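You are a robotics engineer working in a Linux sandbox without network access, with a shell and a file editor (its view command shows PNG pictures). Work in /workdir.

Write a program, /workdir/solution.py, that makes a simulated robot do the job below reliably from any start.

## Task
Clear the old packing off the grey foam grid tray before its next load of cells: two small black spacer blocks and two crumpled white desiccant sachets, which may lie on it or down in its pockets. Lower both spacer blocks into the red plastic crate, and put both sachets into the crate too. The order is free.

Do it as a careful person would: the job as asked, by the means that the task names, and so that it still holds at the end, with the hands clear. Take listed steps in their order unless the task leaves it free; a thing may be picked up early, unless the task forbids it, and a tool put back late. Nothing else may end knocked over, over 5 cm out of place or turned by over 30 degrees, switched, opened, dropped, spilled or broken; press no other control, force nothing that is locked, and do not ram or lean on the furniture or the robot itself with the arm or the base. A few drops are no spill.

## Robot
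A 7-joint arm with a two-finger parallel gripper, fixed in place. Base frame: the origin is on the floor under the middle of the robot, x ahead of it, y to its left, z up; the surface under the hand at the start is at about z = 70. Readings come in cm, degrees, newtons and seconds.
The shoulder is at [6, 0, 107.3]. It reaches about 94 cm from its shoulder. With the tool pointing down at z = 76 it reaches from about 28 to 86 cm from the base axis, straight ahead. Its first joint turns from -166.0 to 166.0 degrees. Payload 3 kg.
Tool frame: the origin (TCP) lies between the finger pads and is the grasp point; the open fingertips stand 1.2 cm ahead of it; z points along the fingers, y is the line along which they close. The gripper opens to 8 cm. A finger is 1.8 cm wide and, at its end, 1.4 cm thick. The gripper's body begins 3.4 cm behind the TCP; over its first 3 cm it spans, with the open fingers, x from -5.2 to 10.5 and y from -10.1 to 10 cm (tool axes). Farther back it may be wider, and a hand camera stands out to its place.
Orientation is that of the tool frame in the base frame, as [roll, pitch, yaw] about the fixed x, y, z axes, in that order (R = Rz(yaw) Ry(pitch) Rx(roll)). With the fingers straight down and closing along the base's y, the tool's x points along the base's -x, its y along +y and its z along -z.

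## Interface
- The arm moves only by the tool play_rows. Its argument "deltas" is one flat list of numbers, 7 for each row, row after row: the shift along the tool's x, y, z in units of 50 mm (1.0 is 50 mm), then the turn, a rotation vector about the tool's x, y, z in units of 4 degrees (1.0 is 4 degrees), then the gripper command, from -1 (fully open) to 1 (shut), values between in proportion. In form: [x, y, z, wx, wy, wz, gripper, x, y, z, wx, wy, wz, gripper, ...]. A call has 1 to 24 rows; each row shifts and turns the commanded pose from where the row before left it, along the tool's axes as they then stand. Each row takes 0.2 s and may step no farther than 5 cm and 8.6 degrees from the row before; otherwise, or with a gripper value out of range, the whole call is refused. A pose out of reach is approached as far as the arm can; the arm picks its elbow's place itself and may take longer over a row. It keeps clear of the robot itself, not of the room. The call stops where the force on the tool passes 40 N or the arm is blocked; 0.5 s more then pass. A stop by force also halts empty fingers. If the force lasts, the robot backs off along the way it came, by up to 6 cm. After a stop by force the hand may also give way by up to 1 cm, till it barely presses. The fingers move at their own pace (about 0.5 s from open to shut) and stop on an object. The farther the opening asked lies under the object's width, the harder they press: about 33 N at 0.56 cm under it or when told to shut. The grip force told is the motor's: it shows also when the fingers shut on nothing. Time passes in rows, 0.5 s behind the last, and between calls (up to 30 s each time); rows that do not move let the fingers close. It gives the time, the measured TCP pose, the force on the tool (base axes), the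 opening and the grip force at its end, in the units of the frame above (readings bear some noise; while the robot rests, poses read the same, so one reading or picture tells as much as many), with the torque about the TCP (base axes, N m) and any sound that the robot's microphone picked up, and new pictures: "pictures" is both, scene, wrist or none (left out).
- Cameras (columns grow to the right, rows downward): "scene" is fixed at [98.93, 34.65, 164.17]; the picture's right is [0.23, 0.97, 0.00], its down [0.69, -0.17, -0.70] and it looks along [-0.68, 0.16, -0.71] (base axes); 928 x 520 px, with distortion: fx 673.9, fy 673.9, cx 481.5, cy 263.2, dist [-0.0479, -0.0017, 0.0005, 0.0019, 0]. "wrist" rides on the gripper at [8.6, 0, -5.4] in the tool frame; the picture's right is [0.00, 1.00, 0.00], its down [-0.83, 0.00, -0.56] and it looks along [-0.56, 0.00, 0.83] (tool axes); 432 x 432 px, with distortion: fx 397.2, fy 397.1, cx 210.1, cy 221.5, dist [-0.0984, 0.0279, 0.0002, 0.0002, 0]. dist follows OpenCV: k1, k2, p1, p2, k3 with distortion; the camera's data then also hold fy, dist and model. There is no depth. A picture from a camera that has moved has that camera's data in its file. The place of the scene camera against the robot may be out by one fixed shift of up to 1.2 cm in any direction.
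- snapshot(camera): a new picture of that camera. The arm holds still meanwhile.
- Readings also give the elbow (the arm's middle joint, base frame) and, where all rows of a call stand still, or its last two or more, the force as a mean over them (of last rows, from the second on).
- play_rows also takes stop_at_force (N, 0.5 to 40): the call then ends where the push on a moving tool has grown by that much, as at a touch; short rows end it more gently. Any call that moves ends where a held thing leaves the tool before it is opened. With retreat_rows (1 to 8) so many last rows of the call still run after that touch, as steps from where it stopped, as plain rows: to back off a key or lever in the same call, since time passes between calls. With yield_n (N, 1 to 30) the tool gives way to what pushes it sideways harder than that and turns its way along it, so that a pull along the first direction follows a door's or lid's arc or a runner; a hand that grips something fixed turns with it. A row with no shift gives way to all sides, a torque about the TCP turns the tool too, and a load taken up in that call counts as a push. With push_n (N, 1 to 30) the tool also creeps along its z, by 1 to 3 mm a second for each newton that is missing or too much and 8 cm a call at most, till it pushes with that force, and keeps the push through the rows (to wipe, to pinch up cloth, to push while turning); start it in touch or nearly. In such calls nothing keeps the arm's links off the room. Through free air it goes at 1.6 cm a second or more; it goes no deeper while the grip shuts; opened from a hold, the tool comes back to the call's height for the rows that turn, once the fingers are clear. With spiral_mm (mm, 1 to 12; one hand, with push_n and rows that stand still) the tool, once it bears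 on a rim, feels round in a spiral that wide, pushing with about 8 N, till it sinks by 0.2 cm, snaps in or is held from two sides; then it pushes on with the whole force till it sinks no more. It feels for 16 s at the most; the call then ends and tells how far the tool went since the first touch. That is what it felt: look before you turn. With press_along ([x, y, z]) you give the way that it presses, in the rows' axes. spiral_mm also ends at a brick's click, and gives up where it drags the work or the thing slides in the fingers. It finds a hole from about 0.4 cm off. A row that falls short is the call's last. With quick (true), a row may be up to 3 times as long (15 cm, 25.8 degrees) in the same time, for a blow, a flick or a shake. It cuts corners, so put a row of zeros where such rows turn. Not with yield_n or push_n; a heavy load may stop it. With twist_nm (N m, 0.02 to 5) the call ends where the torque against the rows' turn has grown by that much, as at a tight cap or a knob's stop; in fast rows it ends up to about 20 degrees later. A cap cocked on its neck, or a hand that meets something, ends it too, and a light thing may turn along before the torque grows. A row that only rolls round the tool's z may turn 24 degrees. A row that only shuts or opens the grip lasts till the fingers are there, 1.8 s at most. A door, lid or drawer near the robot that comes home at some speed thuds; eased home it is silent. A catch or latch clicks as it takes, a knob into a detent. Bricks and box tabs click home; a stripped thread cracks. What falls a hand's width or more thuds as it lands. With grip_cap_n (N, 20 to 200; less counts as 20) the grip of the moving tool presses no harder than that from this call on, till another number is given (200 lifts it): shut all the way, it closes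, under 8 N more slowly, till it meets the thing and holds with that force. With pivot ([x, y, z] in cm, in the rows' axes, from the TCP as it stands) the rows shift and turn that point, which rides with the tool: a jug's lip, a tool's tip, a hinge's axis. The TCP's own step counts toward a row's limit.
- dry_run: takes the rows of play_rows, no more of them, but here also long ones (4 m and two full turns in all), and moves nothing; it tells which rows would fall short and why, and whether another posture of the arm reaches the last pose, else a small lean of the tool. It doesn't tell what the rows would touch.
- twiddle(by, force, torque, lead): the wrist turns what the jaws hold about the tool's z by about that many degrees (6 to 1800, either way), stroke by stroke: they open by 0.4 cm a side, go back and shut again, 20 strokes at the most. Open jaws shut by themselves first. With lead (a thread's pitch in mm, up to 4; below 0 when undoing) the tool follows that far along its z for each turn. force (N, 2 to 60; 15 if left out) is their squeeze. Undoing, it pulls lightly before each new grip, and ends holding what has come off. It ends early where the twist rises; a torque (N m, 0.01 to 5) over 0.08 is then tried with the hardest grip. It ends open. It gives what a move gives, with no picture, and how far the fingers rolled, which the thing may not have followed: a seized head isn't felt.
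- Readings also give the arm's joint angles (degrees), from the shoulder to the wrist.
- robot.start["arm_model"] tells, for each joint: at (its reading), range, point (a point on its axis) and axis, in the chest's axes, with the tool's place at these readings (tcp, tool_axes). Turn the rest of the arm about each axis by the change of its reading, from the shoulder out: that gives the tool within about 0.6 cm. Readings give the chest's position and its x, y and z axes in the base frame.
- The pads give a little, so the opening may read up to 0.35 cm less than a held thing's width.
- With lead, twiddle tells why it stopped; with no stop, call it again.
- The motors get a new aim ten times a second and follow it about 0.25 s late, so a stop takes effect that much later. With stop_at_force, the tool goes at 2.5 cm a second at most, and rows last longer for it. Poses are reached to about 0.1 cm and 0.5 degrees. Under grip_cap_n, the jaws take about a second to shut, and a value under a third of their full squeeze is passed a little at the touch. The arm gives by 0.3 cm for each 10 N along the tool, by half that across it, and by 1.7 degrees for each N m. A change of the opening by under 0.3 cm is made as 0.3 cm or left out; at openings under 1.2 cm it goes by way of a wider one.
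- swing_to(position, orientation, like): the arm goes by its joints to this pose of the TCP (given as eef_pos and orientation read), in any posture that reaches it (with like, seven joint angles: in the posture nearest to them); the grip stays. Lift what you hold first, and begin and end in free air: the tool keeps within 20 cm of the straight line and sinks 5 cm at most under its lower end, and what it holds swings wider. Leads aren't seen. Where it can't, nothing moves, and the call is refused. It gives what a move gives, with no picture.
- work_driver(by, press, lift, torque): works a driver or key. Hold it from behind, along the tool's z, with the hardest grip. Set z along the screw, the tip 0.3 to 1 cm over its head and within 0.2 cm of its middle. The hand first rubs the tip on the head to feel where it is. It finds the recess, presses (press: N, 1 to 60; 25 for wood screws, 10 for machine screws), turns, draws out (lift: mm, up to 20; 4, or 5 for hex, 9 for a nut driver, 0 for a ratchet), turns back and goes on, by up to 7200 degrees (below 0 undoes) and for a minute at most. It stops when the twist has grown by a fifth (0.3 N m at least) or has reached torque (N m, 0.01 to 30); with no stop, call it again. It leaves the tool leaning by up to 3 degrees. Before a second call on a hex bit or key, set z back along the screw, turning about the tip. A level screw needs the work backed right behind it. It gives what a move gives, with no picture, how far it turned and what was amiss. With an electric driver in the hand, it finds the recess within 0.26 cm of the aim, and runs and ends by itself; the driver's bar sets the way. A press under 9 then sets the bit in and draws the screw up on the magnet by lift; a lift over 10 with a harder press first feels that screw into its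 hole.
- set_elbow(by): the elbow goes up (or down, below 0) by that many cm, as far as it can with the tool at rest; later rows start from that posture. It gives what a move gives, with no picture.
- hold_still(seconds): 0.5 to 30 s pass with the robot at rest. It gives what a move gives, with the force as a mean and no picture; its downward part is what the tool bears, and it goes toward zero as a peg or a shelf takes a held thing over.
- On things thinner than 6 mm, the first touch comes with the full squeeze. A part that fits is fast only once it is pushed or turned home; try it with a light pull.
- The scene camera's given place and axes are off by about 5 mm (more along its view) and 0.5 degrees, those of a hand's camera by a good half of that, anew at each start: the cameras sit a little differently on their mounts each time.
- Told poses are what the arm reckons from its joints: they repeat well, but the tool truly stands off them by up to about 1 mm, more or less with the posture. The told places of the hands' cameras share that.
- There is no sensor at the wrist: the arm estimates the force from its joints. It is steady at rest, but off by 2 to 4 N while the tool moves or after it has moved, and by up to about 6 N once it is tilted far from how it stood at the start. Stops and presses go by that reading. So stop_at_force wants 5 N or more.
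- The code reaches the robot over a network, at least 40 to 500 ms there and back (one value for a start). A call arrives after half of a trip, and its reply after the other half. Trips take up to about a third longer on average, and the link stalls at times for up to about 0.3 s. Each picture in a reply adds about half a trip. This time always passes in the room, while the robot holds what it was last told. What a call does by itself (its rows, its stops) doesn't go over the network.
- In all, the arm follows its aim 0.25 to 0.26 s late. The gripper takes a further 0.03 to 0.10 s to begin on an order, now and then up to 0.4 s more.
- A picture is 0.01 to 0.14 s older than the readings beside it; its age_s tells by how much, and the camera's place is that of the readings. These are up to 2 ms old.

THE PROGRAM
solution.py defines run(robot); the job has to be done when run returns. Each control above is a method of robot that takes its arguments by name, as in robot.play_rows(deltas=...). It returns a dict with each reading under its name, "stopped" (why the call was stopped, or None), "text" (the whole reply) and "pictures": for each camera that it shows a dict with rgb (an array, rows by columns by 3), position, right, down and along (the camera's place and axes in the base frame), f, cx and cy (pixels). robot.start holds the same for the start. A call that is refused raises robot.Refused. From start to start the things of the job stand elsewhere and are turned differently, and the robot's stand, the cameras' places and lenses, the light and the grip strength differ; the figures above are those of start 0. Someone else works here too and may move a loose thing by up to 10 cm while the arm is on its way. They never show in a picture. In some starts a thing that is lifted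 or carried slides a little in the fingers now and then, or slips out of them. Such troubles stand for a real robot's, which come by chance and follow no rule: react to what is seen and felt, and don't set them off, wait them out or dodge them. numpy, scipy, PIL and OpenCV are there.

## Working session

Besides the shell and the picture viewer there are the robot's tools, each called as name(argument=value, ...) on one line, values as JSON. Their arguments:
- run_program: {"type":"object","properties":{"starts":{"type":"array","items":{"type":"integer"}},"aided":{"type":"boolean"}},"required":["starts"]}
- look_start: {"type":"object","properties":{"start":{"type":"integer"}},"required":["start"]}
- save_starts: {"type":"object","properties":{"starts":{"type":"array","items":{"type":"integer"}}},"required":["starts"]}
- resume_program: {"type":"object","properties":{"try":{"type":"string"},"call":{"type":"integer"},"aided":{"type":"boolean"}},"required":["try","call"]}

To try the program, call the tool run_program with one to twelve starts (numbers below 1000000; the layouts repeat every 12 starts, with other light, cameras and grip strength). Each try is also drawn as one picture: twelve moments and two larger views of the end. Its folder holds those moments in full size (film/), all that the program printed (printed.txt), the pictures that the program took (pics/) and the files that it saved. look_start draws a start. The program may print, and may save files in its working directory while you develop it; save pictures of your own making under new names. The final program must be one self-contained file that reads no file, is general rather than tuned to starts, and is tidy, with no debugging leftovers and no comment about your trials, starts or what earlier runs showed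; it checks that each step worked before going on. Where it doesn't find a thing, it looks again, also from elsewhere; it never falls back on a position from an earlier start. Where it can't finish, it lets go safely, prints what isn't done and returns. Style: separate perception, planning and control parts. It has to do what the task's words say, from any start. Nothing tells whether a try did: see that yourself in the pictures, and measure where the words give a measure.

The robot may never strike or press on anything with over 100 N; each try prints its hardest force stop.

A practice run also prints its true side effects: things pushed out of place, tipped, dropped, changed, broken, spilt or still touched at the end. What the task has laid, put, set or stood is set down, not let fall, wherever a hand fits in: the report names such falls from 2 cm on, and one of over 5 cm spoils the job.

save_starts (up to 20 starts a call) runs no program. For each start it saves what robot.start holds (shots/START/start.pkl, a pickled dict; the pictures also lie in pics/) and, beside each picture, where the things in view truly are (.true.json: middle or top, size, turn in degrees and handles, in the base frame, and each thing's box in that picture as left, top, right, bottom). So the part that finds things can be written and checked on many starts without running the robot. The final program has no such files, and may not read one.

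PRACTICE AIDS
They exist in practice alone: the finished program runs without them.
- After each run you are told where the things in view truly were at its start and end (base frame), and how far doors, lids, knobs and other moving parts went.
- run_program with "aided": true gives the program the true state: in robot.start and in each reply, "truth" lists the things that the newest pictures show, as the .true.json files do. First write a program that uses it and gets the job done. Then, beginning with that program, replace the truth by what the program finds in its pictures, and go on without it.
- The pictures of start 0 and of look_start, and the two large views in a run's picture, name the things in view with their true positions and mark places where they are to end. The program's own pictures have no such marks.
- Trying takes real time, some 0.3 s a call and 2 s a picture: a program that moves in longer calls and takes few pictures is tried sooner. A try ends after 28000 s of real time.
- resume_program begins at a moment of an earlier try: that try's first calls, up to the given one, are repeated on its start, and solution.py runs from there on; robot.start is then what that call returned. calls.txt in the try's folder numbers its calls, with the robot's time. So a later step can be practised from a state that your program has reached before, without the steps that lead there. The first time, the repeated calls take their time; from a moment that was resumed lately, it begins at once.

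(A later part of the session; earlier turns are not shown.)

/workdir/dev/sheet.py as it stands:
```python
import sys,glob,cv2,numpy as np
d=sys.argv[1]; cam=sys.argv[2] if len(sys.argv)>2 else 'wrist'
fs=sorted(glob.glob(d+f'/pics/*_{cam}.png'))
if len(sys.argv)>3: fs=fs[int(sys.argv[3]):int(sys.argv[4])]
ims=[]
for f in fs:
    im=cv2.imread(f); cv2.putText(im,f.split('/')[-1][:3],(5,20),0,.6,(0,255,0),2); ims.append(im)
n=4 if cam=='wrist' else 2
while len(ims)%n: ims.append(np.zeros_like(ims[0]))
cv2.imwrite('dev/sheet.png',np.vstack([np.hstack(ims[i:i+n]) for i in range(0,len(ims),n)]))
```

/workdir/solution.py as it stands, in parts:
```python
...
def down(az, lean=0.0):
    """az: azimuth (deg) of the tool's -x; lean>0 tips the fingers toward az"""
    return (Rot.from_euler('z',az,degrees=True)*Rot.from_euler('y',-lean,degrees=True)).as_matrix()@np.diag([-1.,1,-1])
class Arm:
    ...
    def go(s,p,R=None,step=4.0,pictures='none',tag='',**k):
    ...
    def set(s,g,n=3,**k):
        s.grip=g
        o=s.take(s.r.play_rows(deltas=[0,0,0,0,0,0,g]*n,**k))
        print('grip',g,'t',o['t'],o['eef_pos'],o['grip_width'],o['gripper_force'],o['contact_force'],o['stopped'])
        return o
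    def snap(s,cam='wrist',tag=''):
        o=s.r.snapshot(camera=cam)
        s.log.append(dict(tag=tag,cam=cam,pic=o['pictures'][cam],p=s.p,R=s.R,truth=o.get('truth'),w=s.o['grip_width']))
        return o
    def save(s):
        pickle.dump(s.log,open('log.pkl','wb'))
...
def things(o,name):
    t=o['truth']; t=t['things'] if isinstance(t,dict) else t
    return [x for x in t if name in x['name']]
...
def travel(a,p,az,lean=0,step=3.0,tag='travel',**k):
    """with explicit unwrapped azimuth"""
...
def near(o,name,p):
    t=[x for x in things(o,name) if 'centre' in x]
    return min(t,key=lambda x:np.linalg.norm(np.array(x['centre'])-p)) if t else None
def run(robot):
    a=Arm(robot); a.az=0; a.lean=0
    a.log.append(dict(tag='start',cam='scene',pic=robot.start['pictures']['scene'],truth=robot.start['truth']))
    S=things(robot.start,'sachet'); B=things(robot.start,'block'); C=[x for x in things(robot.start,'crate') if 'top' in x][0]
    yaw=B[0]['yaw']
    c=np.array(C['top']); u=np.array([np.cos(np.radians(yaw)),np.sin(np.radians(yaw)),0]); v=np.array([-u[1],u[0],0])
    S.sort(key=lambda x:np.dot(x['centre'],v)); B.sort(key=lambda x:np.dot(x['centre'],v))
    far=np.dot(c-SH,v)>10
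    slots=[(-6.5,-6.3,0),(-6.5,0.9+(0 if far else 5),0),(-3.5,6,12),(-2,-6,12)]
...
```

run_program(starts=[0,1,6,11], aided=true)

```text
start 0: the program ran to its end; ended at 108 s after 90 calls; force stops 1, the hardest at 40 N; side effects: spacer block was let fall 3 cm into its place; picture: runs/003_start0/film.png
truly, at the start (base frame, cm): spacer block middle [19.0, 60.7, 75.7], turned 45.0 degrees; reject crate top [47.4, 75.0, 81.3], turned 135.0 degrees; spacer block middle [48.5, 31.2, 75.7], turned 45.0 degrees; desiccant sachet middle [32.7, 37.9, 82.2], turned 45.0 degrees; desiccant sachet middle [4.3, 65.9, 82.9], turned 45.0 degrees
truly, at the end (base frame, cm): spacer block middle [42.0, 71.1, 82.6], turned -138.0 degrees; spacer block middle [48.4, 31.4, 75.7], turned 43.0 degrees; desiccant sachet middle [40.8, 77.3, 85.7], turned 135.0 degrees; desiccant sachet middle [50.7, 70.1, 86.3], turned 133.0 degrees; reject crate middle [47.4, 75.0, 88.6], turned 135.0 degrees; foam grid tray middle [49.8, 91.6, 75.0], turned 45.0 degrees
0.14 F [0.3, -0.4, -3.3] w 3.94 28.6 q [70.8, 21.7, 24.3, 92.8, -9.6, 67.8, -38.0] None
{'name': 'desiccant sachet', 'centre': [4.7, 65.7, 105.4], 'size': [7.1, 11.4, 10.0], 'yaw': 42.0, 'tilt': 6, 'foot_top_z': [100.1, 110.7]}
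travel t 98.8 go [ 50.23  69.34 106.  ] err [ 0.04 -0.08 -0.12] 0.58 F [0.0, -0.9, -1.3] w 3.71 27.1 q [48.1, 55.4, 23.9, 40.9, -23.5, 74.6, -160.3] None
{'name': 'desiccant sachet', 'centre': [50.4, 69.8, 105.0], 'size': [7.1, 11.4, 10.0], 'yaw': 131.0, 'tilt': 9, 'foot_top_z': [99.0, 111.0]} [{'name': 'reject crate', 'top': [47.4, 75.0, 81.3], 'size': [36.2, 26.2], 'yaw': 135.0}, {'name': 'reject crate', 'centre': [47.4, 75.0, 88.6], 'size': [40.0, 30.0, 17.0], 'yaw': 135.0, 'tilt': 0, 'foot_top_z': [80.1, 97.1], 'handles': [[61.1, 61.2, 95.6], [33.6, 88.8, 95.6]]}]
lower t 101.2 go [50.23 69.34 90.5 ] err [-0.13 -0.07  0.05] 0.5 F [-0.3, 0.1, -1.3] w 3.69 27.2 q [45.3, 59.2, 22.7, 57.3, -26.2, 55.8, -156.6] None
set t 103.3 go [50.23 69.34 87.5 ] err [ 0.09 -0.    0.3 ] 0.1 F [0.1, 0.7, -2.3] w 3.67 26.3 q [45.6, 62.0, 22.2, 56.1, -26.7, 54.2, -156.6] stopped in row 4: the force on the tool changed by as much as was asked; the commanded pose now lies on the row's line, as far along as the tool got
t: 103.3
eef_pos: [50.32, 69.34, 87.8]
orientation: [-179.9, -12.1, 45.0]
contact_force: [0.1, 0.7, -2.3]
moment: [0.14, 0.01, 0.01]
grip_width: 3.67
gripper_force: 26.3
joint angles: [45.6, 62.0, 22.2, 56.1, -26.7, 54.2, -156.6]
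elbow: [25.79, 24.7, 115.4]
joints allow a turn about the tool's z of: [300.0, -60.0]
chest position: [-0.01, -0.0, 107.31]
chest axes: [[1.0, 0.0, 0.0], [0.0, 1.0, 0.0], [0.0, 0.0, 1.0]]
stops so far: 1, the hardest at 40 N
stopped in row 4: the force on the tool changed by as much as was asked; the commanded pose now lies on the row's line, as far along as the tool got
{'name': 'desiccant sachet', 'centre': [50.5, 69.9, 86.7], 'size': [7.1, 11.4, 10.0], 'yaw': 133.0, 'tilt': 6, 'foot_top_z': [81.0, 92.4]}
grip -1 t 104.9 [50.2, 69.28, 87.77] 7.97 0.2 [-0.1, -0.4, -1.6] None
out t 106.5 go [ 50.23  69.34 102.  ] err [ 0.06 -0.03 -0.02] 0.1 F [0.1, -0.8, -2.5] w 7.97 0.0 q [46.3, 54.9, 24.6, 48.0, -24.4, 69.0, -159.3] None
{'name': 'desiccant sachet', 'centre': [50.7, 70.1, 86.3], 'size': [7.1, 11.4, 10.0], 'yaw': 133.0, 'tilt': 0, 'foot_top_z': [81.3, 91.3]}
travel t 107.9 go [ 44.57  63.69 106.  ] err [-0.    0.05 -0.03] 0.25 F [1.2, -1.2, -2.1] w 7.97 0.1 q [41.6, 42.3, 28.3, 62.1, -18.7, 79.8, -158.1] None

start 1: the program ran to its end; ended at 112 s after 87 calls; force stops 0; side effects: none; picture: runs/003_start1/film.png
truly, at the start (base frame, cm): spacer block middle [26.8, 33.8, 75.7], turned 45.0 degrees; reject crate top [55.2, 48.1, 81.3], turned 135.0 degrees; spacer block middle [56.3, 4.3, 75.7], turned 45.0 degrees; desiccant sachet middle [40.4, 11.0, 82.2], turned 45.0 degrees; desiccant sachet middle [12.1, 39.0, 82.9], turned 45.0 degrees
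truly, at the end (base frame, cm): spacer block middle [26.8, 33.8, 75.7], turned 45.0 degrees; reject crate top [55.1, 48.1, 81.3], turned 135.0 degrees; spacer block middle [58.4, 1.7, 75.7], turned 48.0 degrees; desiccant sachet middle [48.9, 50.3, 85.6], turned 136.0 degrees; desiccant sachet middle [61.0, 40.4, 85.0], turned 130.0 degrees; reject crate middle [55.1, 48.1, 88.6], turned 135.0 degrees; foam grid tray middle [57.6, 64.7, 75.0], turned 45.0 degrees
. ] err [ 0.    0.02 -0.03] 0.0 F [-0.1, 1.3, -0.2] w 3.82 26.7 q [88.1, -26.3, -6.7, 147.1, -3.2, 59.1, -51.3] None
{'name': 'desiccant sachet', 'centre': [12.5, 39.0, 105.2], 'size': [7.1, 11.4, 10.0], 'yaw': 41.0, 'tilt': 7, 'foot_top_z': [99.8, 110.6]}
travel t 102.0 go [ 58.03  42.44 106.  ] err [-0.06  0.09  0.04] 0.14 F [-0.9, 1.0, 0.8] w 3.67 30.4 q [70.6, 19.0, -35.1, 102.1, 15.8, 51.2, -195.5] None
{'name': 'desiccant sachet', 'centre': [58.2, 43.0, 105.2], 'size': [7.1, 11.4, 10.0], 'yaw': 131.0, 'tilt': 12, 'foot_top_z': [99.0, 111.4]} [{'name': 'reject crate', 'top': [55.1, 48.1, 81.3], 'size': [36.2, 26.2], 'yaw': 135.0}, {'name': 'reject crate', 'centre': [55.1, 48.1, 88.6], 'size': [40.0, 30.0, 17.0], 'yaw': 135.0, 'tilt': 0, 'foot_top_z': [80.1, 97.1], 'handles': [[68.9, 34.3, 95.6], [41.4, 61.9, 95.6]]}]
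lower t 104.5 go [58.03 42.44 90.5 ] err [ 0.09 -0.03 -0.03] 0.18 F [-0.3, -0.2, 0.3] w 3.67 30.4 q [64.0, 31.1, -26.5, 108.1, 25.2, 33.9, -202.3] None
set t 106.6 go [58.03 42.44 87.5 ] err [0.02 0.12 0.37] 0.14 F [-2.2, 0.7, 0.9] w 3.67 30.0 q [59.7, 32.9, -21.3, 108.1, 23.5, 30.7, -201.3] stopped in row 3: the force on the tool changed by as much as was asked; the commanded pose now lies on the row's line, as far along as the tool got
t: 106.6
eef_pos: [58.05, 42.56, 87.87]
orientation: [-180.0, -11.9, 44.8]
contact_force: [-2.2, 0.7, 0.9]
moment: [-0.1, -0.37, -0.02]
grip_width: 3.67
gripper_force: 30.0
joint angles: [59.7, 32.9, -21.3, 108.1, 23.5, 30.7, -201.3]
elbow: [20.49, 18.89, 129.71]
joints allow a turn about the tool's z of: [340.0, -60.0]
chest position: [0.01, -0.02, 107.3]
chest axes: [[1.0, 0.0, 0.0], [0.0, 1.0, 0.0], [0.0, 0.0, 1.0]]
stopped in row 3: the force on the tool changed by as much as was asked; the commanded pose now lies on the row's line, as far along as the tool got
{'name': 'desiccant sachet', 'centre': [58.2, 43.1, 87.1], 'size': [7.1, 11.4, 10.0], 'yaw': 131.0, 'tilt': 11, 'foot_top_z': [80.9, 93.2]}
grip -1 t 108.3 [58.06, 42.56, 87.89] 7.99 0.0 [-2.0, 0.7, 1.1] None
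out t 110.0 go [ 58.03  42.44 102.  ] err [-0.1  -0.03 -0.02] 0.1 F [-0.9, -0.1, 1.2] w 7.99 0.0 q [63.4, 20.0, -26.8, 105.2, 14.2, 45.7, -195.2] None
{'name': 'desiccant sachet', 'centre': [61.0, 40.4, 85.0], 'size': [7.1, 11.4, 10.0], 'yaw': 130.0, 'tilt': 52, 'foot_top_z': [79.1, 90.9]}
travel t 111.5 go [ 52.37  36.79 106.  ] err [-0.05  0.01  0.04] 0.54 F [-1.8, 0.3, 1.9] w 7.99 0.1 q [65.4, 8.7, -28.3, 110.4, 4.7, 61.5, -189.6] None

start 6: the program ran to its end; ended at 143 s after 100 calls; force stops 0; side effects: none; picture: runs/003_start6/film.png
truly, at the start (base frame, cm): spacer block middle [20.6, 34.8, 75.7], turned 45.0 degrees; reject crate top [49.0, 49.0, 81.3], turned 135.0 degrees; spacer block middle [50.1, 5.3, 75.7], turned 45.0 degrees; desiccant sachet middle [34.3, 11.9, 82.2], turned 45.0 degrees; desiccant sachet middle [6.0, 39.9, 82.9], turned 45.0 degrees
truly, at the end (base frame, cm): spacer block middle [40.0, 47.9, 82.6], turned -135.0 degrees; spacer block middle [48.5, 40.0, 82.6], turned -133.0 degrees; desiccant sachet middle [43.3, 52.5, 87.1], turned 136.0 degrees; desiccant sachet middle [52.7, 44.9, 87.6], turned 148.0 degrees; reject crate middle [49.0, 49.1, 88.6], turned 135.0 degrees; foam grid tray middle [51.5, 65.6, 75.0], turned 45.0 degrees
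39.9 106. ] err [0.05 0.01 0.1 ] 0.14 F [0.2, -1.8, -0.4] w 4.14 21.7 q [81.7, -25.7, 7.9, 146.2, 4.1, 59.2, -48.3] None
{'name': 'desiccant sachet', 'centre': [6.0, 39.8, 105.5], 'size': [7.1, 11.4, 10.0], 'yaw': 42.0, 'tilt': 6, 'foot_top_z': [100.2, 110.9]}
travel t 132.6 go [ 51.83  43.34 106.  ] err [-0.01  0.01 -0.1 ] 0.33 F [-0.4, -1.2, 0.8] w 4.14 21.6 q [65.6, 9.9, -23.3, 112.0, 5.9, 47.4, -185.4] None
{'name': 'desiccant sachet', 'centre': [52.0, 43.5, 105.3], 'size': [7.1, 11.4, 10.0], 'yaw': 130.0, 'tilt': 13, 'foot_top_z': [98.9, 111.6]} [{'name': 'reject crate', 'top': [49.0, 49.0, 81.3], 'size': [36.2, 26.2], 'yaw': 135.0}, {'name': 'reject crate', 'centre': [49.0, 49.0, 88.6], 'size': [40.0, 30.0, 17.0], 'yaw': 135.0, 'tilt': 0, 'foot_top_z': [80.1, 97.1], 'handles': [[62.8, 35.2, 95.6], [35.2, 62.8, 95.6]]}]
lower t 135.3 go [51.83 43.34 90.5 ] err [ 0.05 -0.   -0.04] 0.1 F [-0.7, -0.9, 0.8] w 4.14 21.9 q [64.8, 24.0, -21.5, 117.9, 17.7, 28.9, -193.6] None
set t 136.7 go [51.83 43.34 87.5 ] err [ 0.13 -0.05  2.35] 0.1 F [-0.3, -1.3, 0.4] w 4.14 21.8 q [64.2, 24.6, -20.9, 117.9, 17.8, 28.4, -193.8] stopped in row 2: the force on the tool changed by as much as was asked; the commanded pose now lies on the row's line, as far along as the tool got
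t: 136.7
eef_pos: [51.96, 43.29, 89.85]
orientation: [-179.9, -11.6, 44.8]
contact_force: [-0.3, -1.3, 0.4]
moment: [0.16, -0.07, 0.1]
grip_width: 4.14
gripper_force: 21.8
joint angles: [64.2, 24.6, -20.9, 117.9, 17.8, 28.4, -193.8]
elbow: [17.4, 16.9, 132.81]
joints allow a turn about the tool's z of: [340.0, -60.0]
chest position: [-0.01, 0.01, 107.31]
chest axes: [[1.0, 0.0, 0.0], [0.0, 1.0, 0.0], [0.0, 0.0, 1.0]]
stopped in row 2: the force on the tool changed by as much as was asked; the commanded pose now lies on the row's line, as far along as the tool got
{'name': 'desiccant sachet', 'centre': [52.1, 43.5, 89.4], 'size': [7.1, 11.4, 10.0], 'yaw': 131.0, 'tilt': 8, 'foot_top_z': [83.6, 95.1]}
grip -1 t 138.6 [51.87, 43.31, 89.91] 8.0 0.1 [0.6, -0.5, -0.7] None
out t 140.3 go [ 51.83  43.34 102.  ] err [-0.09 -0.   -0.02] 0.1 F [-0.3, -1.0, 0.6] w 8.0 0.1 q [65.6, 12.5, -23.1, 114.6, 7.7, 42.4, -186.5] None
{'name': 'desiccant sachet', 'centre': [52.7, 44.9, 87.6], 'size': [7.1, 11.4, 10.0], 'yaw': 148.0, 'tilt': 20, 'foot_top_z': [80.7, 94.4]}
travel t 142.1 go [ 46.17  37.69 106.  ] err [ 0.02  0.08 -0.06] 0.47 F [0.0, -1.7, -0.7] w 8.0 0.2 q [66.3, 1.2, -23.1, 119.0, 0.3, 59.6, -182.3] None

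start 11: the program ran to its end; ended at 126 s after 90 calls; force stops 2, the hardest at 40 N; side effects: none; picture: runs/003_start11/film.png
truly, at the start (base frame, cm): spacer block middle [40.6, 10.0, 75.7], turned 0.0 degrees; reject crate top [70.7, 0.0, 81.3], turned 90.0 degrees; spacer block middle [40.6, -31.7, 75.7], turned 0.0 degrees; desiccant sachet middle [34.1, -15.8, 82.2], turned 0.0 degrees; desiccant sachet middle [33.8, 24.0, 82.9], turned 0.0 degrees; reject crate middle [70.7, 0.0, 88.6], turned 90.0 degrees
truly, at the end (base frame, cm): spacer block middle [64.2, 5.0, 82.6], turned -178.0 degrees; reject crate top [70.7, 0.1, 81.3], turned 90.0 degrees; spacer block middle [40.6, -31.7, 75.7], turned -3.0 degrees; desiccant sachet middle [69.6, 6.6, 87.1], turned 97.0 degrees; desiccant sachet middle [69.7, -9.3, 85.0], turned 83.0 degrees; reject crate middle [70.7, 0.1, 88.6], turned 90.0 degrees; foam grid tray middle [84.2, 10.0, 75.0], turned 0.0 degrees
 err [-0.01 -0.02 -0.06] 0.1 F [2.1, -1.1, 0.0] w 3.92 28.6 q [-1.4, -40.3, 38.9, 149.9, 26.2, 66.0, -70.6] None
{'name': 'desiccant sachet', 'centre': [34.1, 23.8, 105.5], 'size': [7.1, 11.4, 10.0], 'yaw': -4.0, 'tilt': 7, 'foot_top_z': [100.1, 110.9]}
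travel t 114.6 go [ 68.7  -6.  106. ] err [0.1  0.04 0.12] 0.31 F [1.6, -1.1, -2.5] w 3.71 31.2 q [-15.4, 8.9, 10.2, 112.3, -0.9, 46.7, -184.9] None
{'name': 'desiccant sachet', 'centre': [69.2, -5.7, 105.3], 'size': [7.1, 11.4, 10.0], 'yaw': 86.0, 'tilt': 12, 'foot_top_z': [99.0, 111.6]} [{'name': 'reject crate', 'top': [70.7, 0.1, 81.3], 'size': [36.2, 26.2], 'yaw': 90.0}, {'name': 'reject crate', 'centre': [70.7, 0.1, 88.6], 'size': [40.0, 30.0, 17.0], 'yaw': 90.0, 'tilt': 0, 'foot_top_z': [80.1, 97.1], 'handles': [[70.7, -19.4, 95.6], [70.7, 19.6, 95.6]]}]
lower t 117.4 go [68.7 -6.  90.5] err [0.06 0.03 0.  ] 0.19 F [2.4, 0.1, -1.2] w 3.71 30.6 q [-14.7, 22.3, 9.1, 119.0, -4.8, 26.8, -182.5] None
set t 119.7 go [68.7 -6.  87.5] err [0.03 0.03 0.37] 0.1 F [0.8, 0.1, -2.0] w 3.71 30.8 q [-14.5, 25.3, 8.7, 119.0, -5.8, 24.0, -181.8] stopped in row 4: the force on the tool changed by as much as was asked; the commanded pose now lies on the row's line, as far along as the tool got
t: 119.7
eef_pos: [68.73, -5.97, 87.87]
orientation: [179.9, -12.2, 0.0]
contact_force: [0.8, 0.1, -2.0]
moment: [0.4, 0.03, 0.15]
grip_width: 3.71
gripper_force: 30.8
joint angles: [-14.5, 25.3, 8.7, 119.0, -5.8, 24.0, -181.8]
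elbow: [26.51, -3.99, 132.4]
joints allow a turn about the tool's z of: [340.0, -60.0]
chest position: [-0.01, -0.02, 107.29]
chest axes: [[1.0, 0.0, 0.0], [0.0, 1.0, 0.0], [0.0, 0.0, 1.0]]
stops so far: 2, the hardest at 40 N
stopped in row 4: the force on the tool changed by as much as was asked; the commanded pose now lies on the row's line, as far along as the tool got
{'name': 'desiccant sachet', 'centre': [69.2, -5.7, 87.1], 'size': [7.1, 11.4, 10.0], 'yaw': 86.0, 'tilt': 12, 'foot_top_z': [80.9, 93.4]}
grip -1 t 121.6 [68.73, -5.97, 87.88] 7.99 0.1 [0.6, 0.0, -1.6] None
out t 123.4 go [ 68.7  -6.  102. ] err [-0.05 -0.01 -0.06] 0.0 F [2.0, -1.7, -2.6] w 7.99 0.0 q [-17.2, 11.5, 12.0, 115.5, -1.9, 41.2, -184.4] None
{'name': 'desiccant sachet', 'centre': [69.7, -9.3, 85.0], 'size': [7.1, 11.4, 10.0], 'yaw': 83.0, 'tilt': 52, 'foot_top_z': [79.1, 90.9]}
travel t 125.3 go [ 60.7  -6.  106. ] err [-0.05 -0.05  0.04] 0.14 F [1.8, -0.2, -1.4] w 7.99 0.1 q [-18.0, 1.0, 11.7, 118.9, -0.2, 60.2, -186.2] None
```

```bash
cd /workdir; for s in 0 1; do echo "#### $s"; awk '/===== sachet/{exit} {print}' runs/003_start$s/printed.txt | grep -v '^travel' | grep -v -E '^(t:|eef|orient|moment|joint|elbow|chest|gripper_f|contact)' | sed "s/'name': //; s/'size': \[[^]]*\], //g; s/ q \[[^]]*\]//" | cut -c1-200; done
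```

```text
#### 0
===== block [48.5 31.2 75.7]
{'spacer block', 'centre': [48.5, 31.2, 75.7], 'yaw': 45.0, 'tilt': 0, 'foot_top_z': [74.4, 77.1]}
{'spacer block', 'centre': [48.5, 31.2, 75.7], 'yaw': 45.0, 'tilt': 0, 'foot_top_z': [74.4, 77.1]}
{'spacer block', 'centre': [48.5, 31.2, 75.7], 'yaw': 45.0, 'tilt': 0, 'foot_top_z': [74.4, 77.1]}
down t 9.9 go [48.5 31.2 76.9] err [0.04 0.   0.  ] 0.0 F [0.6, 0.1, -0.4] w 8.0 0.2 None
{'spacer block', 'centre': [48.5, 31.2, 75.7], 'yaw': 45.0, 'tilt': 0, 'foot_top_z': [74.4, 77.1]}
grip 1 t 11.7 [48.52, 31.19, 76.88] 6.96 33.0 [0.2, 0.1, -0.4] None
{'spacer block', 'centre': [48.5, 31.2, 75.7], 'yaw': 45.0, 'tilt': 0, 'foot_top_z': [74.4, 77.1]}
lift t 13.4 go [48.5 31.2 84.9] err [ 0.02 -0.02 -0.04] 0.1 F [0.3, -0.9, -2.4] w 0.49 0.2 stopped in row 5: the held thing left the tool; the commanded pose is now the measured one
LOST t: 13.4
grip_width: 0.49
stopped in row 5: the held thing left the tool; the commanded pose is now the measured one
grip -1 t 15.1 [48.47, 31.17, 84.85] 7.97 0.0 [0.0, -0.7, -1.6] None
[{'spacer block', 'centre': [19.0, 60.7, 75.7], 'yaw': 45.0, 'tilt': 0, 'foot_top_z': [74.4, 77.1]}, {'name': 'reject crate', 'top': [47.4, 75.0, 81.3], 'yaw': 135.0}, {'name': 'spacer block', 'centre
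[{'spacer block', 'centre': [19.0, 60.7, 75.7], 'yaw': 45.0, 'tilt': 0, 'foot_top_z': [74.4, 77.1]}, {'name': 'reject crate', 'top': [47.4, 75.0, 81.3], 'yaw': 135.0}, {'name': 'spacer block', 'centre
===== block [19.  60.7 75.7]
{'spacer block', 'centre': [19.0, 60.7, 75.7], 'yaw': 45.0, 'tilt': 0, 'foot_top_z': [74.4, 77.1]}
{'spacer block', 'centre': [19.0, 60.7, 75.7], 'yaw': 45.0, 'tilt': 0, 'foot_top_z': [74.4, 77.1]}
{'spacer block', 'centre': [19.0, 60.7, 75.7], 'yaw': 45.0, 'tilt': 0, 'foot_top_z': [74.4, 77.1]}
down t 27.5 go [19.  60.7 76.9] err [ 0.04 -0.02 -0.08] 0.14 F [0.1, -0.7, 0.7] w 7.97 0.1 None
{'spacer block', 'centre': [19.0, 60.7, 75.7], 'yaw': 45.0, 'tilt': 0, 'foot_top_z': [74.4, 77.1]}
grip 1 t 29.3 [19.0, 60.68, 76.81] 6.96 33.0 [0.2, -0.5, -0.2] None
{'spacer block', 'centre': [19.0, 60.7, 75.8], 'yaw': 45.0, 'tilt': 0, 'foot_top_z': [74.4, 77.1]}
lift t 31.1 go [19.  60.7 84.9] err [-0.05 -0.02 -0.01] 0.1 F [0.6, -1.0, -3.1] w 6.96 32.6 None
lift t 32.9 go [ 19.   60.7 102. ] err [ 0.08 -0.02  0.02] 0.0 F [-0.3, -1.0, -3.8] w 6.96 33.0 None
{'spacer block', 'centre': [19.0, 60.7, 101.0], 'yaw': 45.0, 'tilt': 0, 'foot_top_z': [99.6, 102.3]}
{'spacer block', 'centre': [41.4, 70.8, 101.0], 'yaw': -138.0, 'tilt': 0, 'foot_top_z': [99.6, 102.3]} [{'name': 'reject crate', 'top': [47.4, 75.0, 81.3], 'yaw': 135.0}, {'name': 'reject crate', 'cen
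lower t 42.1 go [42.17 71.04 86.8 ] err [-0.04  0.04  0.02] 0.61 F [-0.1, 0.1, -0.8] w 6.96 33.1 None
set t 43.9 go [42.17 71.04 83.8 ] err [ 0.02 -0.02 -0.06] 0.1 F [0.2, -0.6, -1.0] w 6.96 33.1 None

{'spacer block', 'centre': [42.0, 71.0, 82.7], 'yaw': -138.0, 'tilt': 0, 'foot_top_z': [81.3, 84.0]}
grip -1 t 45.5 [42.19, 71.0, 83.74] 7.96 0.0 [0.0, -1.0, -0.9] None
out t 47.7 go [ 42.17  71.04 102.  ] err [-0.08 -0.11 -1.74] 0.1 F [1.4, -1.2, -1.9] w 7.96 0.1 None
{'spacer block', 'centre': [42.1, 71.0, 82.6], 'yaw': -138.0, 'tilt': 0, 'foot_top_z': [81.3, 84.0]}
#### 1
===== block [56.3  4.3 75.7]
{'spacer block', 'centre': [56.3, 4.3, 75.7], 'yaw': 45.0, 'tilt': 0, 'foot_top_z': [74.4, 77.1]}
{'spacer block', 'centre': [56.3, 4.3, 75.7], 'yaw': 45.0, 'tilt': 0, 'foot_top_z': [74.4, 77.1]}
{'spacer block', 'centre': [56.3, 4.3, 75.7], 'yaw': 45.0, 'tilt': 0, 'foot_top_z': [74.4, 77.1]}
down t 11.9 go [56.3  4.3 76.9] err [-0.02 -0.05  1.31] 0.55 F [-1.7, 0.5, 2.2] w 7.99 0.0 stopped in row 4: the force on the tool changed by as much as was asked; the commanded pose now lies on the r
{'spacer block', 'centre': [59.0, 0.9, 75.7], 'yaw': 46.0, 'tilt': 0, 'foot_top_z': [74.3, 77.0]}
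grip 1 t 14.0 [56.23, 4.3, 78.26] 0.0 24.5 [-1.1, 0.4, 2.0] None
{'spacer block', 'centre': [58.4, 1.6, 75.7], 'yaw': 48.0, 'tilt': 0, 'foot_top_z': [74.3, 77.0]}
lift t 15.9 go [56.3  4.3 84.9] err [ 0.06 -0.02 -0.03] 0.0 F [-0.3, 0.0, 1.1] w 0.0 24.4 None
lift t 17.8 go [ 56.3   4.3 102. ] err [ 0.01 -0.04  0.08] 0.0 F [-0.6, -0.4, 1.0] w 0.0 25.2 None
{'spacer block', 'centre': [58.4, 1.6, 75.7], 'yaw': 48.0, 'tilt': 0, 'foot_top_z': [74.4, 77.1]}
LOST t: 24.5
grip_width: 0.0
grip -1 t 26.2 [55.15, 39.05, 101.97] 7.99 0.1 [-1.6, -1.3, 0.4] None
[{'spacer block', 'centre': [26.8, 33.8, 75.7], 'yaw': 45.0, 'tilt': 0, 'foot_top_z': [74.4, 77.1]}, {'name': 'reject crate', 'top': [55.1, 48.1, 81.3], 'yaw': 135.0}, {'name': 'spacer block', 'centre
[{'spacer block', 'centre': [26.8, 33.8, 75.7], 'yaw': 45.0, 'tilt': 0, 'foot_top_z': [74.4, 77.1]}, {'name': 'reject crate', 'top': [55.1, 48.1, 81.3], 'yaw': 135.0}, {'name': 'spacer block', 'centre
===== block [26.8 33.8 75.7]
{'spacer block', 'centre': [26.8, 33.8, 75.7], 'yaw': 45.0, 'tilt': 0, 'foot_top_z': [74.4, 77.1]}
{'spacer block', 'centre': [26.8, 33.8, 75.7], 'yaw': 45.0, 'tilt': 0, 'foot_top_z': [74.4, 77.1]}
{'spacer block', 'centre': [26.8, 33.8, 75.7], 'yaw': 45.0, 'tilt': 0, 'foot_top_z': [74.4, 77.1]}
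down t 41.5 go [26.8 33.8 76.9] err [-0.03 -0.01 -0.01] 0.1 F [-0.9, 1.4, 1.5] w 7.99 0.1 None
{'spacer block', 'centre': [26.8, 33.8, 75.7], 'yaw': 45.0, 'tilt': 0, 'foot_top_z': [74.4, 77.1]}
grip 1 t 43.6 [26.74, 33.79, 76.88] 6.95 33.1 [0.4, -0.3, 0.8] None
{'spacer block', 'centre': [26.8, 33.8, 75.8], 'yaw': 45.0, 'tilt': 0, 'foot_top_z': [74.4, 77.1]}
lift t 45.7 go [26.8 33.8 84.9] err [0.06 0.02 0.01] 0.1 F [-0.5, 0.2, -1.0] w 6.95 32.8 None
lift t 47.9 go [ 26.8  33.8 102. ] err [-0.02  0.    0.02] 0.14 F [0.2, 1.2, 0.7] w 1.94 0.1 stopped in row 6: the held thing left the tool; the commanded pose is now the measured one
LOST t: 47.9
grip_width: 1.94
heard: thud
stopped in row 6: the held thing left the tool; the commanded pose is now the measured one
grip -1 t 49.5 [26.78, 33.77, 102.03] 7.99 0.1 [-0.2, 1.2, 0.2] None
[{'spacer block', 'centre': [26.8, 33.8, 75.7], 'yaw': 45.0, 'tilt': 0, 'foot_top_z': [74.4, 77.1]}, {'name': 'reject crate', 'top': [55.1, 48.1, 81.3], 'yaw': 135.0}, {'name': 'spacer block', 'centre
[{'spacer block', 'centre': [26.8, 33.8, 75.7], 'yaw': 45.0, 'tilt': 0, 'foot_top_z': [74.4, 77.1]}, {'name': 'reject crate', 'top': [55.1, 48.1, 81.3], 'yaw': 135.0}, {'name': 'spacer block', 'centre
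```

```bash
cd /workdir; for s in 6 11; do echo "#### $s"; awk '/===== sachet/{exit} {print}' runs/003_start$s/printed.txt | grep -E '^(=====|lift|down|LOST|heard|set|travel.*stopped)' | sed "s/ q \[[^]]*\]//" | cut -c1-170; done; grep -h stopped runs/003_start{0,11}/printed.txt | grep -v 'as much as' | cut -c1-300; python3 dev/sheet.py runs/003_start1 wrist 1 13
```

```text
#### 6
===== block [50.1  5.3 75.7]
down t 12.7 go [50.1  5.3 76.9] err [-0.1  -0.08  0.03] 0.44 F [-0.8, -1.7, 0.7] w 8.0 0.1 None
lift t 16.7 go [50.1  5.3 84.9] err [ 0.02 -0.02 -0.08] 0.1 F [-0.7, -1.5, 0.8] w 6.97 25.6 None
lift t 18.6 go [ 50.1   5.3 102. ] err [-0.02  0.02  0.05] 0.22 F [1.2, -1.5, 1.9] w 6.97 26.1 None
set t 31.5 go [48.86 39.95 83.8 ] err [-0.06  0.01  0.08] 0.0 F [0.0, -0.8, 0.7] w 6.97 25.9 stopped in row 4: the force on the tool changed by as much as was asked; the 
===== block [20.6 34.8 75.7]
down t 53.6 go [20.6 34.8 76.9] err [-0.01 -0.03  0.04] 0.28 F [-1.1, -0.3, 0.9] w 7.98 0.1 None
lift t 57.5 go [20.6 34.8 84.9] err [-0.02 -0.05  0.02] 0.22 F [-0.8, -1.8, -1.0] w 6.97 26.1 None
lift t 59.5 go [ 20.6  34.8 102. ] err [ 0.12 -0.04 -0.01] 0.14 F [-2.3, -2.0, -1.1] w 6.97 26.2 None
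set t 72.4 go [40.23 48.58 83.8 ] err [ 0.01 -0.04  0.06] 0.0 F [0.5, -0.3, 1.3] w 6.97 26.2 None
#### 11
===== block [ 40.6 -31.7  75.7]
down t 11.8 go [ 40.6 -31.7  76.9] err [ 0.02  0.02 -0.02] 0.1 F [2.6, -0.8, -0.5] w 7.99 0.1 None
lift t 15.8 go [ 40.6 -31.7  84.9] err [-0.04  0.02 -1.04] 0.22 F [1.7, -0.3, -1.0] w 0.0 26.5 stopped in row 5: the held thing left the tool; the commanded pose is now t
LOST t: 15.8
===== block [40.6 10.  75.7]
down t 32.4 go [40.6 10.  76.9] err [-0.05  0.03  0.01] 0.42 F [0.0, -0.1, 0.2] w 7.96 0.1 None
lift t 36.5 go [40.6 10.  84.9] err [-0.05 -0.02 -0.06] 0.14 F [2.5, 0.4, -1.7] w 6.95 33.7 None
lift t 38.4 go [ 40.6  10.  102. ] err [-0.08 -0.04  0.03] 0.1 F [1.3, -0.5, -3.8] w 6.95 33.0 None
set t 52.2 go [64.2  5.9 83.8] err [-0.06  0.01  1.25] 0.14 F [0.8, 0.4, 3.1] w 0.0 26.4 stopped in row 10: the force on the tool passed its limit at 40 N (the readings a
lift t 13.4 go [48.5 31.2 84.9] err [ 0.02 -0.02 -0.04] 0.1 F [0.3, -0.9, -2.4] w 0.49 0.2 q [34.7, 18.1, 1.5, 132.2, -1.0, 29.6, -8.1] stopped in row 5: the held thing left the tool; the commanded pose is now the measured one
stopped in row 5: the held thing left the tool; the commanded pose is now the measured one
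grip 1 t 62.1 [32.74, 38.09, 84.13] 2.99 26.4 [0.5, 0.7, 2.3] stopped in row 1: the force on the tool passed its limit at 40 N (the readings are from after the stop); the commanded pose is now the measured one
lift t 15.8 go [ 40.6 -31.7  84.9] err [-0.04  0.02 -1.04] 0.22 F [1.7, -0.3, -1.0] w 0.0 26.5 q [-30.6, 12.9, -11.0, 143.6, 5.9, 23.7, -46.7] stopped in row 5: the held thing left the tool; the commanded pose is now the measured one
stopped in row 5: the held thing left the tool; the commanded pose is now the measured one
lower t 47.8 go [64.2  5.9 86.8] err [-0.01  0.04  6.01] 0.22 F [4.4, -0.1, -0.9] w 0.0 26.4 q [-0.6, 16.7, 6.6, 119.1, -2.5, 44.3, -172.4] stopped in row 5: the held thing left the tool; the commanded pose is now the measured one
set t 52.2 go [64.2  5.9 83.8] err [-0.06  0.01  1.25] 0.14 F [0.8, 0.4, 3.1] w 0.0 26.4 q [-0.6, 25.2, 6.3, 119.9, -4.5, 35.2, -171.1] stopped in row 10: the force on the tool passed its limit at 40 N (the readings are from after the stop); the commanded pose is now the measured one
stopped in row 10: the force on the tool passed its limit at 40 N (the readings are from after the stop); the commanded pose is now the measured one
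grip 1 t 106.4 [33.94, 24.14, 83.4] 5.0 22.6 [1.1, -0.5, 4.5] stopped in row 1: the force on the tool passed its limit at 40 N (the readings are from after the stop); the commanded pose is now the measured one
```

View /workdir/dev/sheet.png

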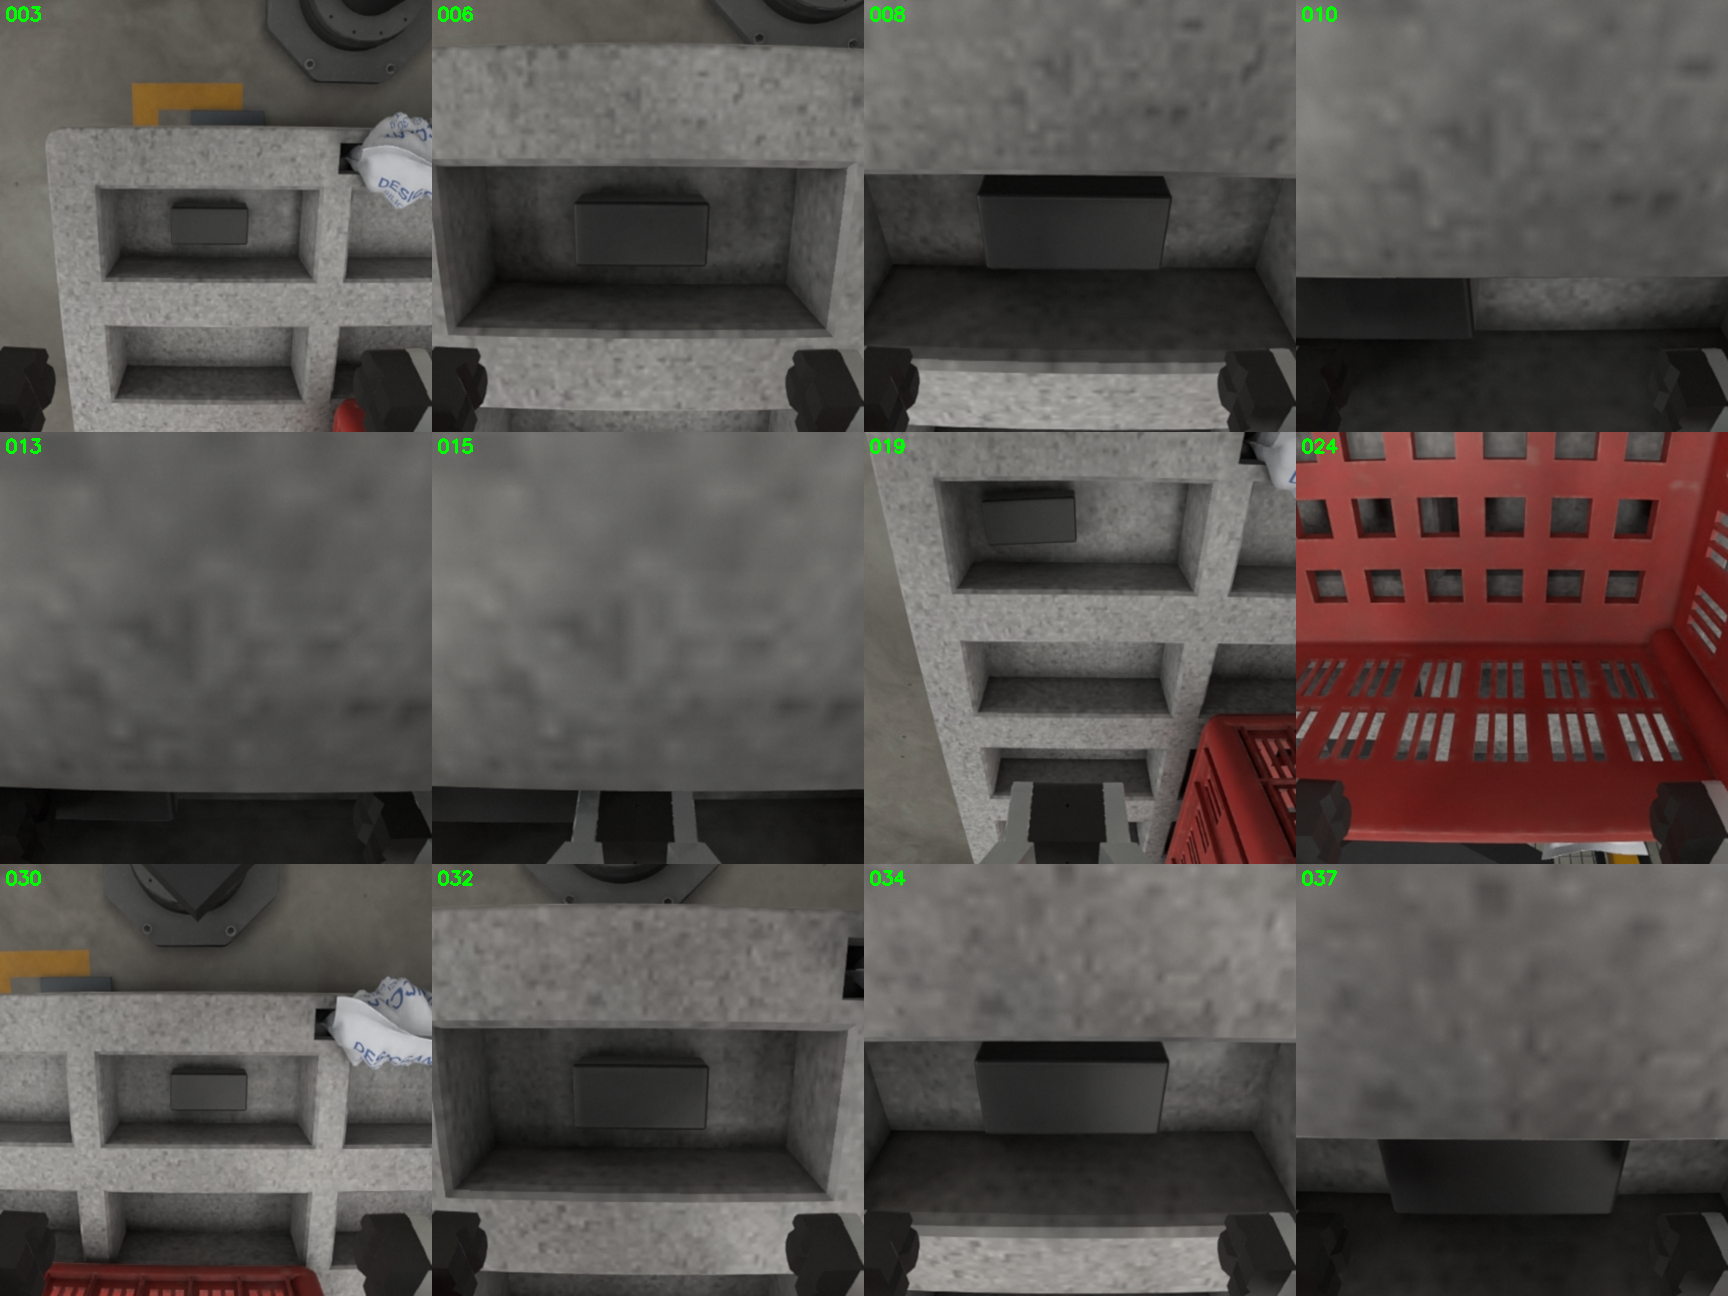

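```bash
cd /workdir; cp solution.py dev/aided1.py; python3 - <<'E'
s=open('dev/aided1.py').read()
open('dev/lib2.txt','w').write(s[:s.index('def run(')])
E
cat dev/lib2.txt > solution.py; cat >> solution.py <<'E'
def g(w): return 1-w/4
def run(robot):
    a=Arm(robot); a.az=0; a.lean=0
    S=things(robot.start,'sachet'); B=things(robot.start,'block'); C=[x for x in things(robot.start,'crate') if 'top' in x][0]
    yaw=B[0]['yaw']
    c=np.array(C['top']); u=np.array([np.cos(np.radians(yaw)),np.sin(np.radians(yaw)),0]); v=np.array([-u[1],u[0],0])
    S.sort(key=lambda x:np.dot(x['centre'],v)); B.sort(key=lambda x:np.dot(x['centre'],v))
    b=np.array(B[0]['centre']); 
    e=b+u*12.4-v*2
    travel(a,[e[0],e[1],110],yaw-90)
    travel(a,[e[0],e[1],84],yaw-90)
    for w in (3.0,3.5,3.8,4.1,4.4,4.7,5.0,5.3,5.6):
        a.set(g(w),3); a.go([e[0],e[1],82],down(yaw-90))
        if w in (3.5,5.0): a.snap()
        o=a.go([e[0],e[1],76.0],down(yaw-90),step=0.3,stop_at_force=7,tag=f'PROBE {w}')
        if w in (3.5,5.0): a.snap(); a.snap('scene')
        a.go([e[0],e[1],83],down(yaw-90))
    # drag
    a.set(1,3)
    travel(a,[b[0],b[1],84],yaw)
    o=a.snap(); t=near(o,'block',b); print(t)
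    travel(a,[b[0],b[1],81],yaw)
    o=a.snap(); t=near(o,'block',b); print(t); b=np.array(t['centre'])
    travel(a,[b[0],b[1],81],yaw)
    for push,d in ((5,-3),(12,3)):
        o=a.go([b[0],b[1],77.5],down(yaw),step=0.3,stop_at_force=6,tag='TOUCH')
        o=a.go(a.p+v*d,down(yaw),step=0.5,push_n=push,tag='DRAG')
        a.go(a.p+[0,0,3],down(yaw))
        o=a.snap(); t=near(o,'block',b); print(t); b=np.array(t['centre'])
        travel(a,[b[0],b[1],81],yaw)
    a.save()
E
```

```text
(no output)
```

run_program(starts=[6], aided=true)

```text
start 6: the program ran to its end; ended at 83 s after 60 calls; force stops 0; side effects: none; picture: runs/004_start6/film.png
truly, at the start (base frame, cm): spacer block middle [20.6, 34.8, 75.7], turned 45.0 degrees; reject crate top [49.0, 49.0, 81.3], turned 135.0 degrees; spacer block middle [50.1, 5.3, 75.7], turned 45.0 degrees; desiccant sachet middle [34.3, 11.9, 82.2], turned 45.0 degrees; desiccant sachet middle [6.0, 39.9, 82.9], turned 45.0 degrees
truly, at the end (base frame, cm): spacer block middle [20.6, 34.8, 75.7], turned 45.0 degrees; reject crate top [49.0, 49.3, 81.3], turned 136.0 degrees; spacer block middle [49.5, 6.4, 75.7], turned 45.0 degrees; desiccant sachet middle [34.2, 12.1, 82.2], turned 45.0 degrees; desiccant sachet middle [5.9, 40.0, 82.9], turned 45.0 degrees; reject crate middle [49.0, 49.3, 88.6], turned 136.0 degrees
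, 32.1, 40.7] None
grip 1 t 61.8 [60.3, 12.66, 82.79] 0.0 19.5 [0.0, -1.3, 0.2] None
travel t 65.1 go [50.1  5.3 84. ] err [ 0.02 -0.03  0.01] 0.46 F [0.6, -1.2, 2.5] w 0.0 19.5 q [23.8, 10.1, -15.7, 147.9, 7.6, 22.7, -44.2] None
{'name': 'spacer block', 'centre': [50.1, 5.3, 75.7], 'size': [3.5, 7.0, 2.7], 'yaw': 45.0, 'tilt': 0, 'foot_top_z': [74.4, 77.1]}
travel t 66.6 go [50.1  5.3 81. ] err [-0.01 -0.07  0.02] 0.46 F [0.0, -0.6, 1.1] w 0.0 19.4 q [22.6, 15.3, -13.7, 147.3, 10.8, 18.1, -45.5] None
{'name': 'spacer block', 'centre': [50.1, 5.3, 75.7], 'size': [3.5, 7.0, 2.7], 'yaw': 45.0, 'tilt': 0, 'foot_top_z': [74.4, 77.1]}
travel t 67.9 go [50.1  5.3 81. ] err [-0.01  0.09 -0.06] 0.2 F [-0.3, -1.3, 1.8] w 0.0 18.9 q [22.0, 15.4, -13.0, 147.1, 11.5, 18.3, -46.5] None
TOUCH t 71.0 go [50.1  5.3 77.5] err [ 0.09 -0.07  0.82] 0.1 F [-1.3, -0.9, 1.3] w 0.0 20.0 q [22.0, 20.3, -12.1, 145.8, 16.9, 14.9, -50.7] stopped in row 12: the force on the tool changed by as much as was asked; the commanded pose now lies on the row's line, as far along as the tool got
DRAG t 73.1 go [52.31  3.11 78.32] err [ 0.01  0.04 -0.06] 0.32 F [-0.6, -1.1, 1.9] w 0.0 19.8 q [19.5, 22.2, -12.7, 142.4, 16.1, 16.4, -52.7] None
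 t 74.0 go [52.32  3.15 81.26] err [-0.07 -0.06 -0.06] 0.17 F [-0.2, -2.2, 0.9] w 0.0 19.5 q [21.1, 17.2, -15.1, 143.6, 13.3, 20.3, -50.8] None
{'name': 'spacer block', 'centre': [50.7, 4.9, 75.7], 'size': [3.5, 7.0, 2.7], 'yaw': 45.0, 'tilt': 0, 'foot_top_z': [74.4, 77.1]}
travel t 75.3 go [50.7  4.9 81. ] err [ 0.06  0.01 -0.03] 0.1 F [-1.0, -1.4, 0.3] w 0.0 19.6 q [23.2, 16.1, -14.7, 146.1, 12.8, 18.8, -48.0] None
TOUCH t 78.4 go [50.7  4.9 77.5] err [0.03 0.02 0.8 ] 0.2 F [-0.4, -2.2, 1.4] w 0.0 19.5 q [20.7, 20.7, -11.4, 144.9, 16.0, 15.3, -50.5] stopped in row 12: the force on the tool changed by as much as was asked; the commanded pose now lies on the row's line, as far along as the tool got
DRAG t 80.5 go [48.61  7.04 78.3 ] err [ 0.09  0.08 -0.14] 0.24 F [-2.1, -2.2, 15.9] w 0.0 20.0 q [23.6, 19.5, -10.9, 148.1, 16.0, 13.0, -47.4] None
 t 81.5 go [48.7   7.12 81.16] err [-0.13  0.   -0.42] 0.22 F [-0.4, -0.9, 0.2] w 0.0 19.4 q [26.4, 14.6, -14.4, 149.5, 12.2, 16.5, -44.3] None
{'name': 'spacer block', 'centre': [49.5, 6.4, 75.7], 'size': [3.5, 7.0, 2.7], 'yaw': 45.0, 'tilt': 0, 'foot_top_z': [74.4, 77.1]}
travel t 82.8 go [49.5  6.4 81. ] err [ 0.02 -0.04  0.05] 0.4 F [-0.6, -1.8, 0.8] w 0.0 19.9 q [25.7, 14.9, -15.1, 147.8, 11.5, 18.4, -44.8] None
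```

```bash
cd /workdir; grep -E '^(PROBE|TOUCH|DRAG|\{)' runs/004_start6/printed.txt | sed "s/ q \[[^]]*\]//" | cut -c1-150
```

```text
PROBE 3.0 t 11.6 go [60.28 12.65 76.  ] err [ 0.14 -0.01  3.81] 0.14 F [-2.2, -1.5, 0.9] w 2.99 0.0 stopped in row 10: the arm was blocked; the comman
PROBE 3.5 t 17.8 go [60.28 12.65 76.  ] err [ 0.07 -0.02  3.79] 0.14 F [-0.3, -1.2, 0.6] w 3.5 0.0 stopped in row 10: the arm was blocked; the command
PROBE 3.8 t 24.5 go [60.28 12.65 76.  ] err [0.11 0.03 3.8 ] 0.17 F [-0.7, -1.3, 0.8] w 3.8 0.1 stopped in row 10: the arm was blocked; the commanded 
PROBE 4.1 t 30.6 go [60.28 12.65 76.  ] err [0.17 0.02 3.51] 0.14 F [-1.9, -1.7, -1.4] w 4.09 0.0 stopped in row 11: the arm was blocked (forearm on s
PROBE 4.4 t 36.5 go [60.28 12.65 76.  ] err [ 0.01 -0.    3.57] 0.17 F [-1.2, 0.1, 0.0] w 4.39 0.0 stopped in row 10: the arm was blocked; the command
PROBE 4.7 t 42.1 go [60.28 12.65 76.  ] err [0.04 0.06 3.94] 0.17 F [1.1, 0.4, -1.1] w 4.65 0.0 stopped in row 9: the force on the tool changed by as 
PROBE 5.0 t 47.8 go [60.28 12.65 76.  ] err [ 0.05 -0.01  5.09] 0.17 F [-0.2, -0.9, 1.3] w 4.99 0.1 stopped in row 6: the force on the tool changed by
PROBE 5.3 t 53.4 go [60.28 12.65 76.  ] err [ 0.03 -0.01  5.28] 0.17 F [0.2, -1.3, 1.4] w 5.29 0.1 stopped in row 5: the force on the tool changed by 
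PROBE 5.6 t 58.9 go [60.28 12.65 76.  ] err [-0.06  0.01  4.89] 0.74 F [-0.7, 0.6, 8.0] w 5.59 0.0 stopped in row 8: the force on the tool changed by 
{'name': 'spacer block', 'centre': [50.1, 5.3, 75.7], 'size': [3.5, 7.0, 2.7], 'yaw': 45.0, 'tilt': 0, 'foot_top_z': [74.4, 77.1]}
{'name': 'spacer block', 'centre': [50.1, 5.3, 75.7], 'size': [3.5, 7.0, 2.7], 'yaw': 45.0, 'tilt': 0, 'foot_top_z': [74.4, 77.1]}
TOUCH t 71.0 go [50.1  5.3 77.5] err [ 0.09 -0.07  0.82] 0.1 F [-1.3, -0.9, 1.3] w 0.0 20.0 stopped in row 12: the force on the tool changed by as muc
DRAG t 73.1 go [52.31  3.11 78.32] err [ 0.01  0.04 -0.06] 0.32 F [-0.6, -1.1, 1.9] w 0.0 19.8 None
{'name': 'spacer block', 'centre': [50.7, 4.9, 75.7], 'size': [3.5, 7.0, 2.7], 'yaw': 45.0, 'tilt': 0, 'foot_top_z': [74.4, 77.1]}
TOUCH t 78.4 go [50.7  4.9 77.5] err [0.03 0.02 0.8 ] 0.2 F [-0.4, -2.2, 1.4] w 0.0 19.5 stopped in row 12: the force on the tool changed by as much a
DRAG t 80.5 go [48.61  7.04 78.3 ] err [ 0.09  0.08 -0.14] 0.24 F [-2.1, -2.2, 15.9] w 0.0 20.0 None
{'name': 'spacer block', 'centre': [49.5, 6.4, 75.7], 'size': [3.5, 7.0, 2.7], 'yaw': 45.0, 'tilt': 0, 'foot_top_z': [74.4, 77.1]}
```

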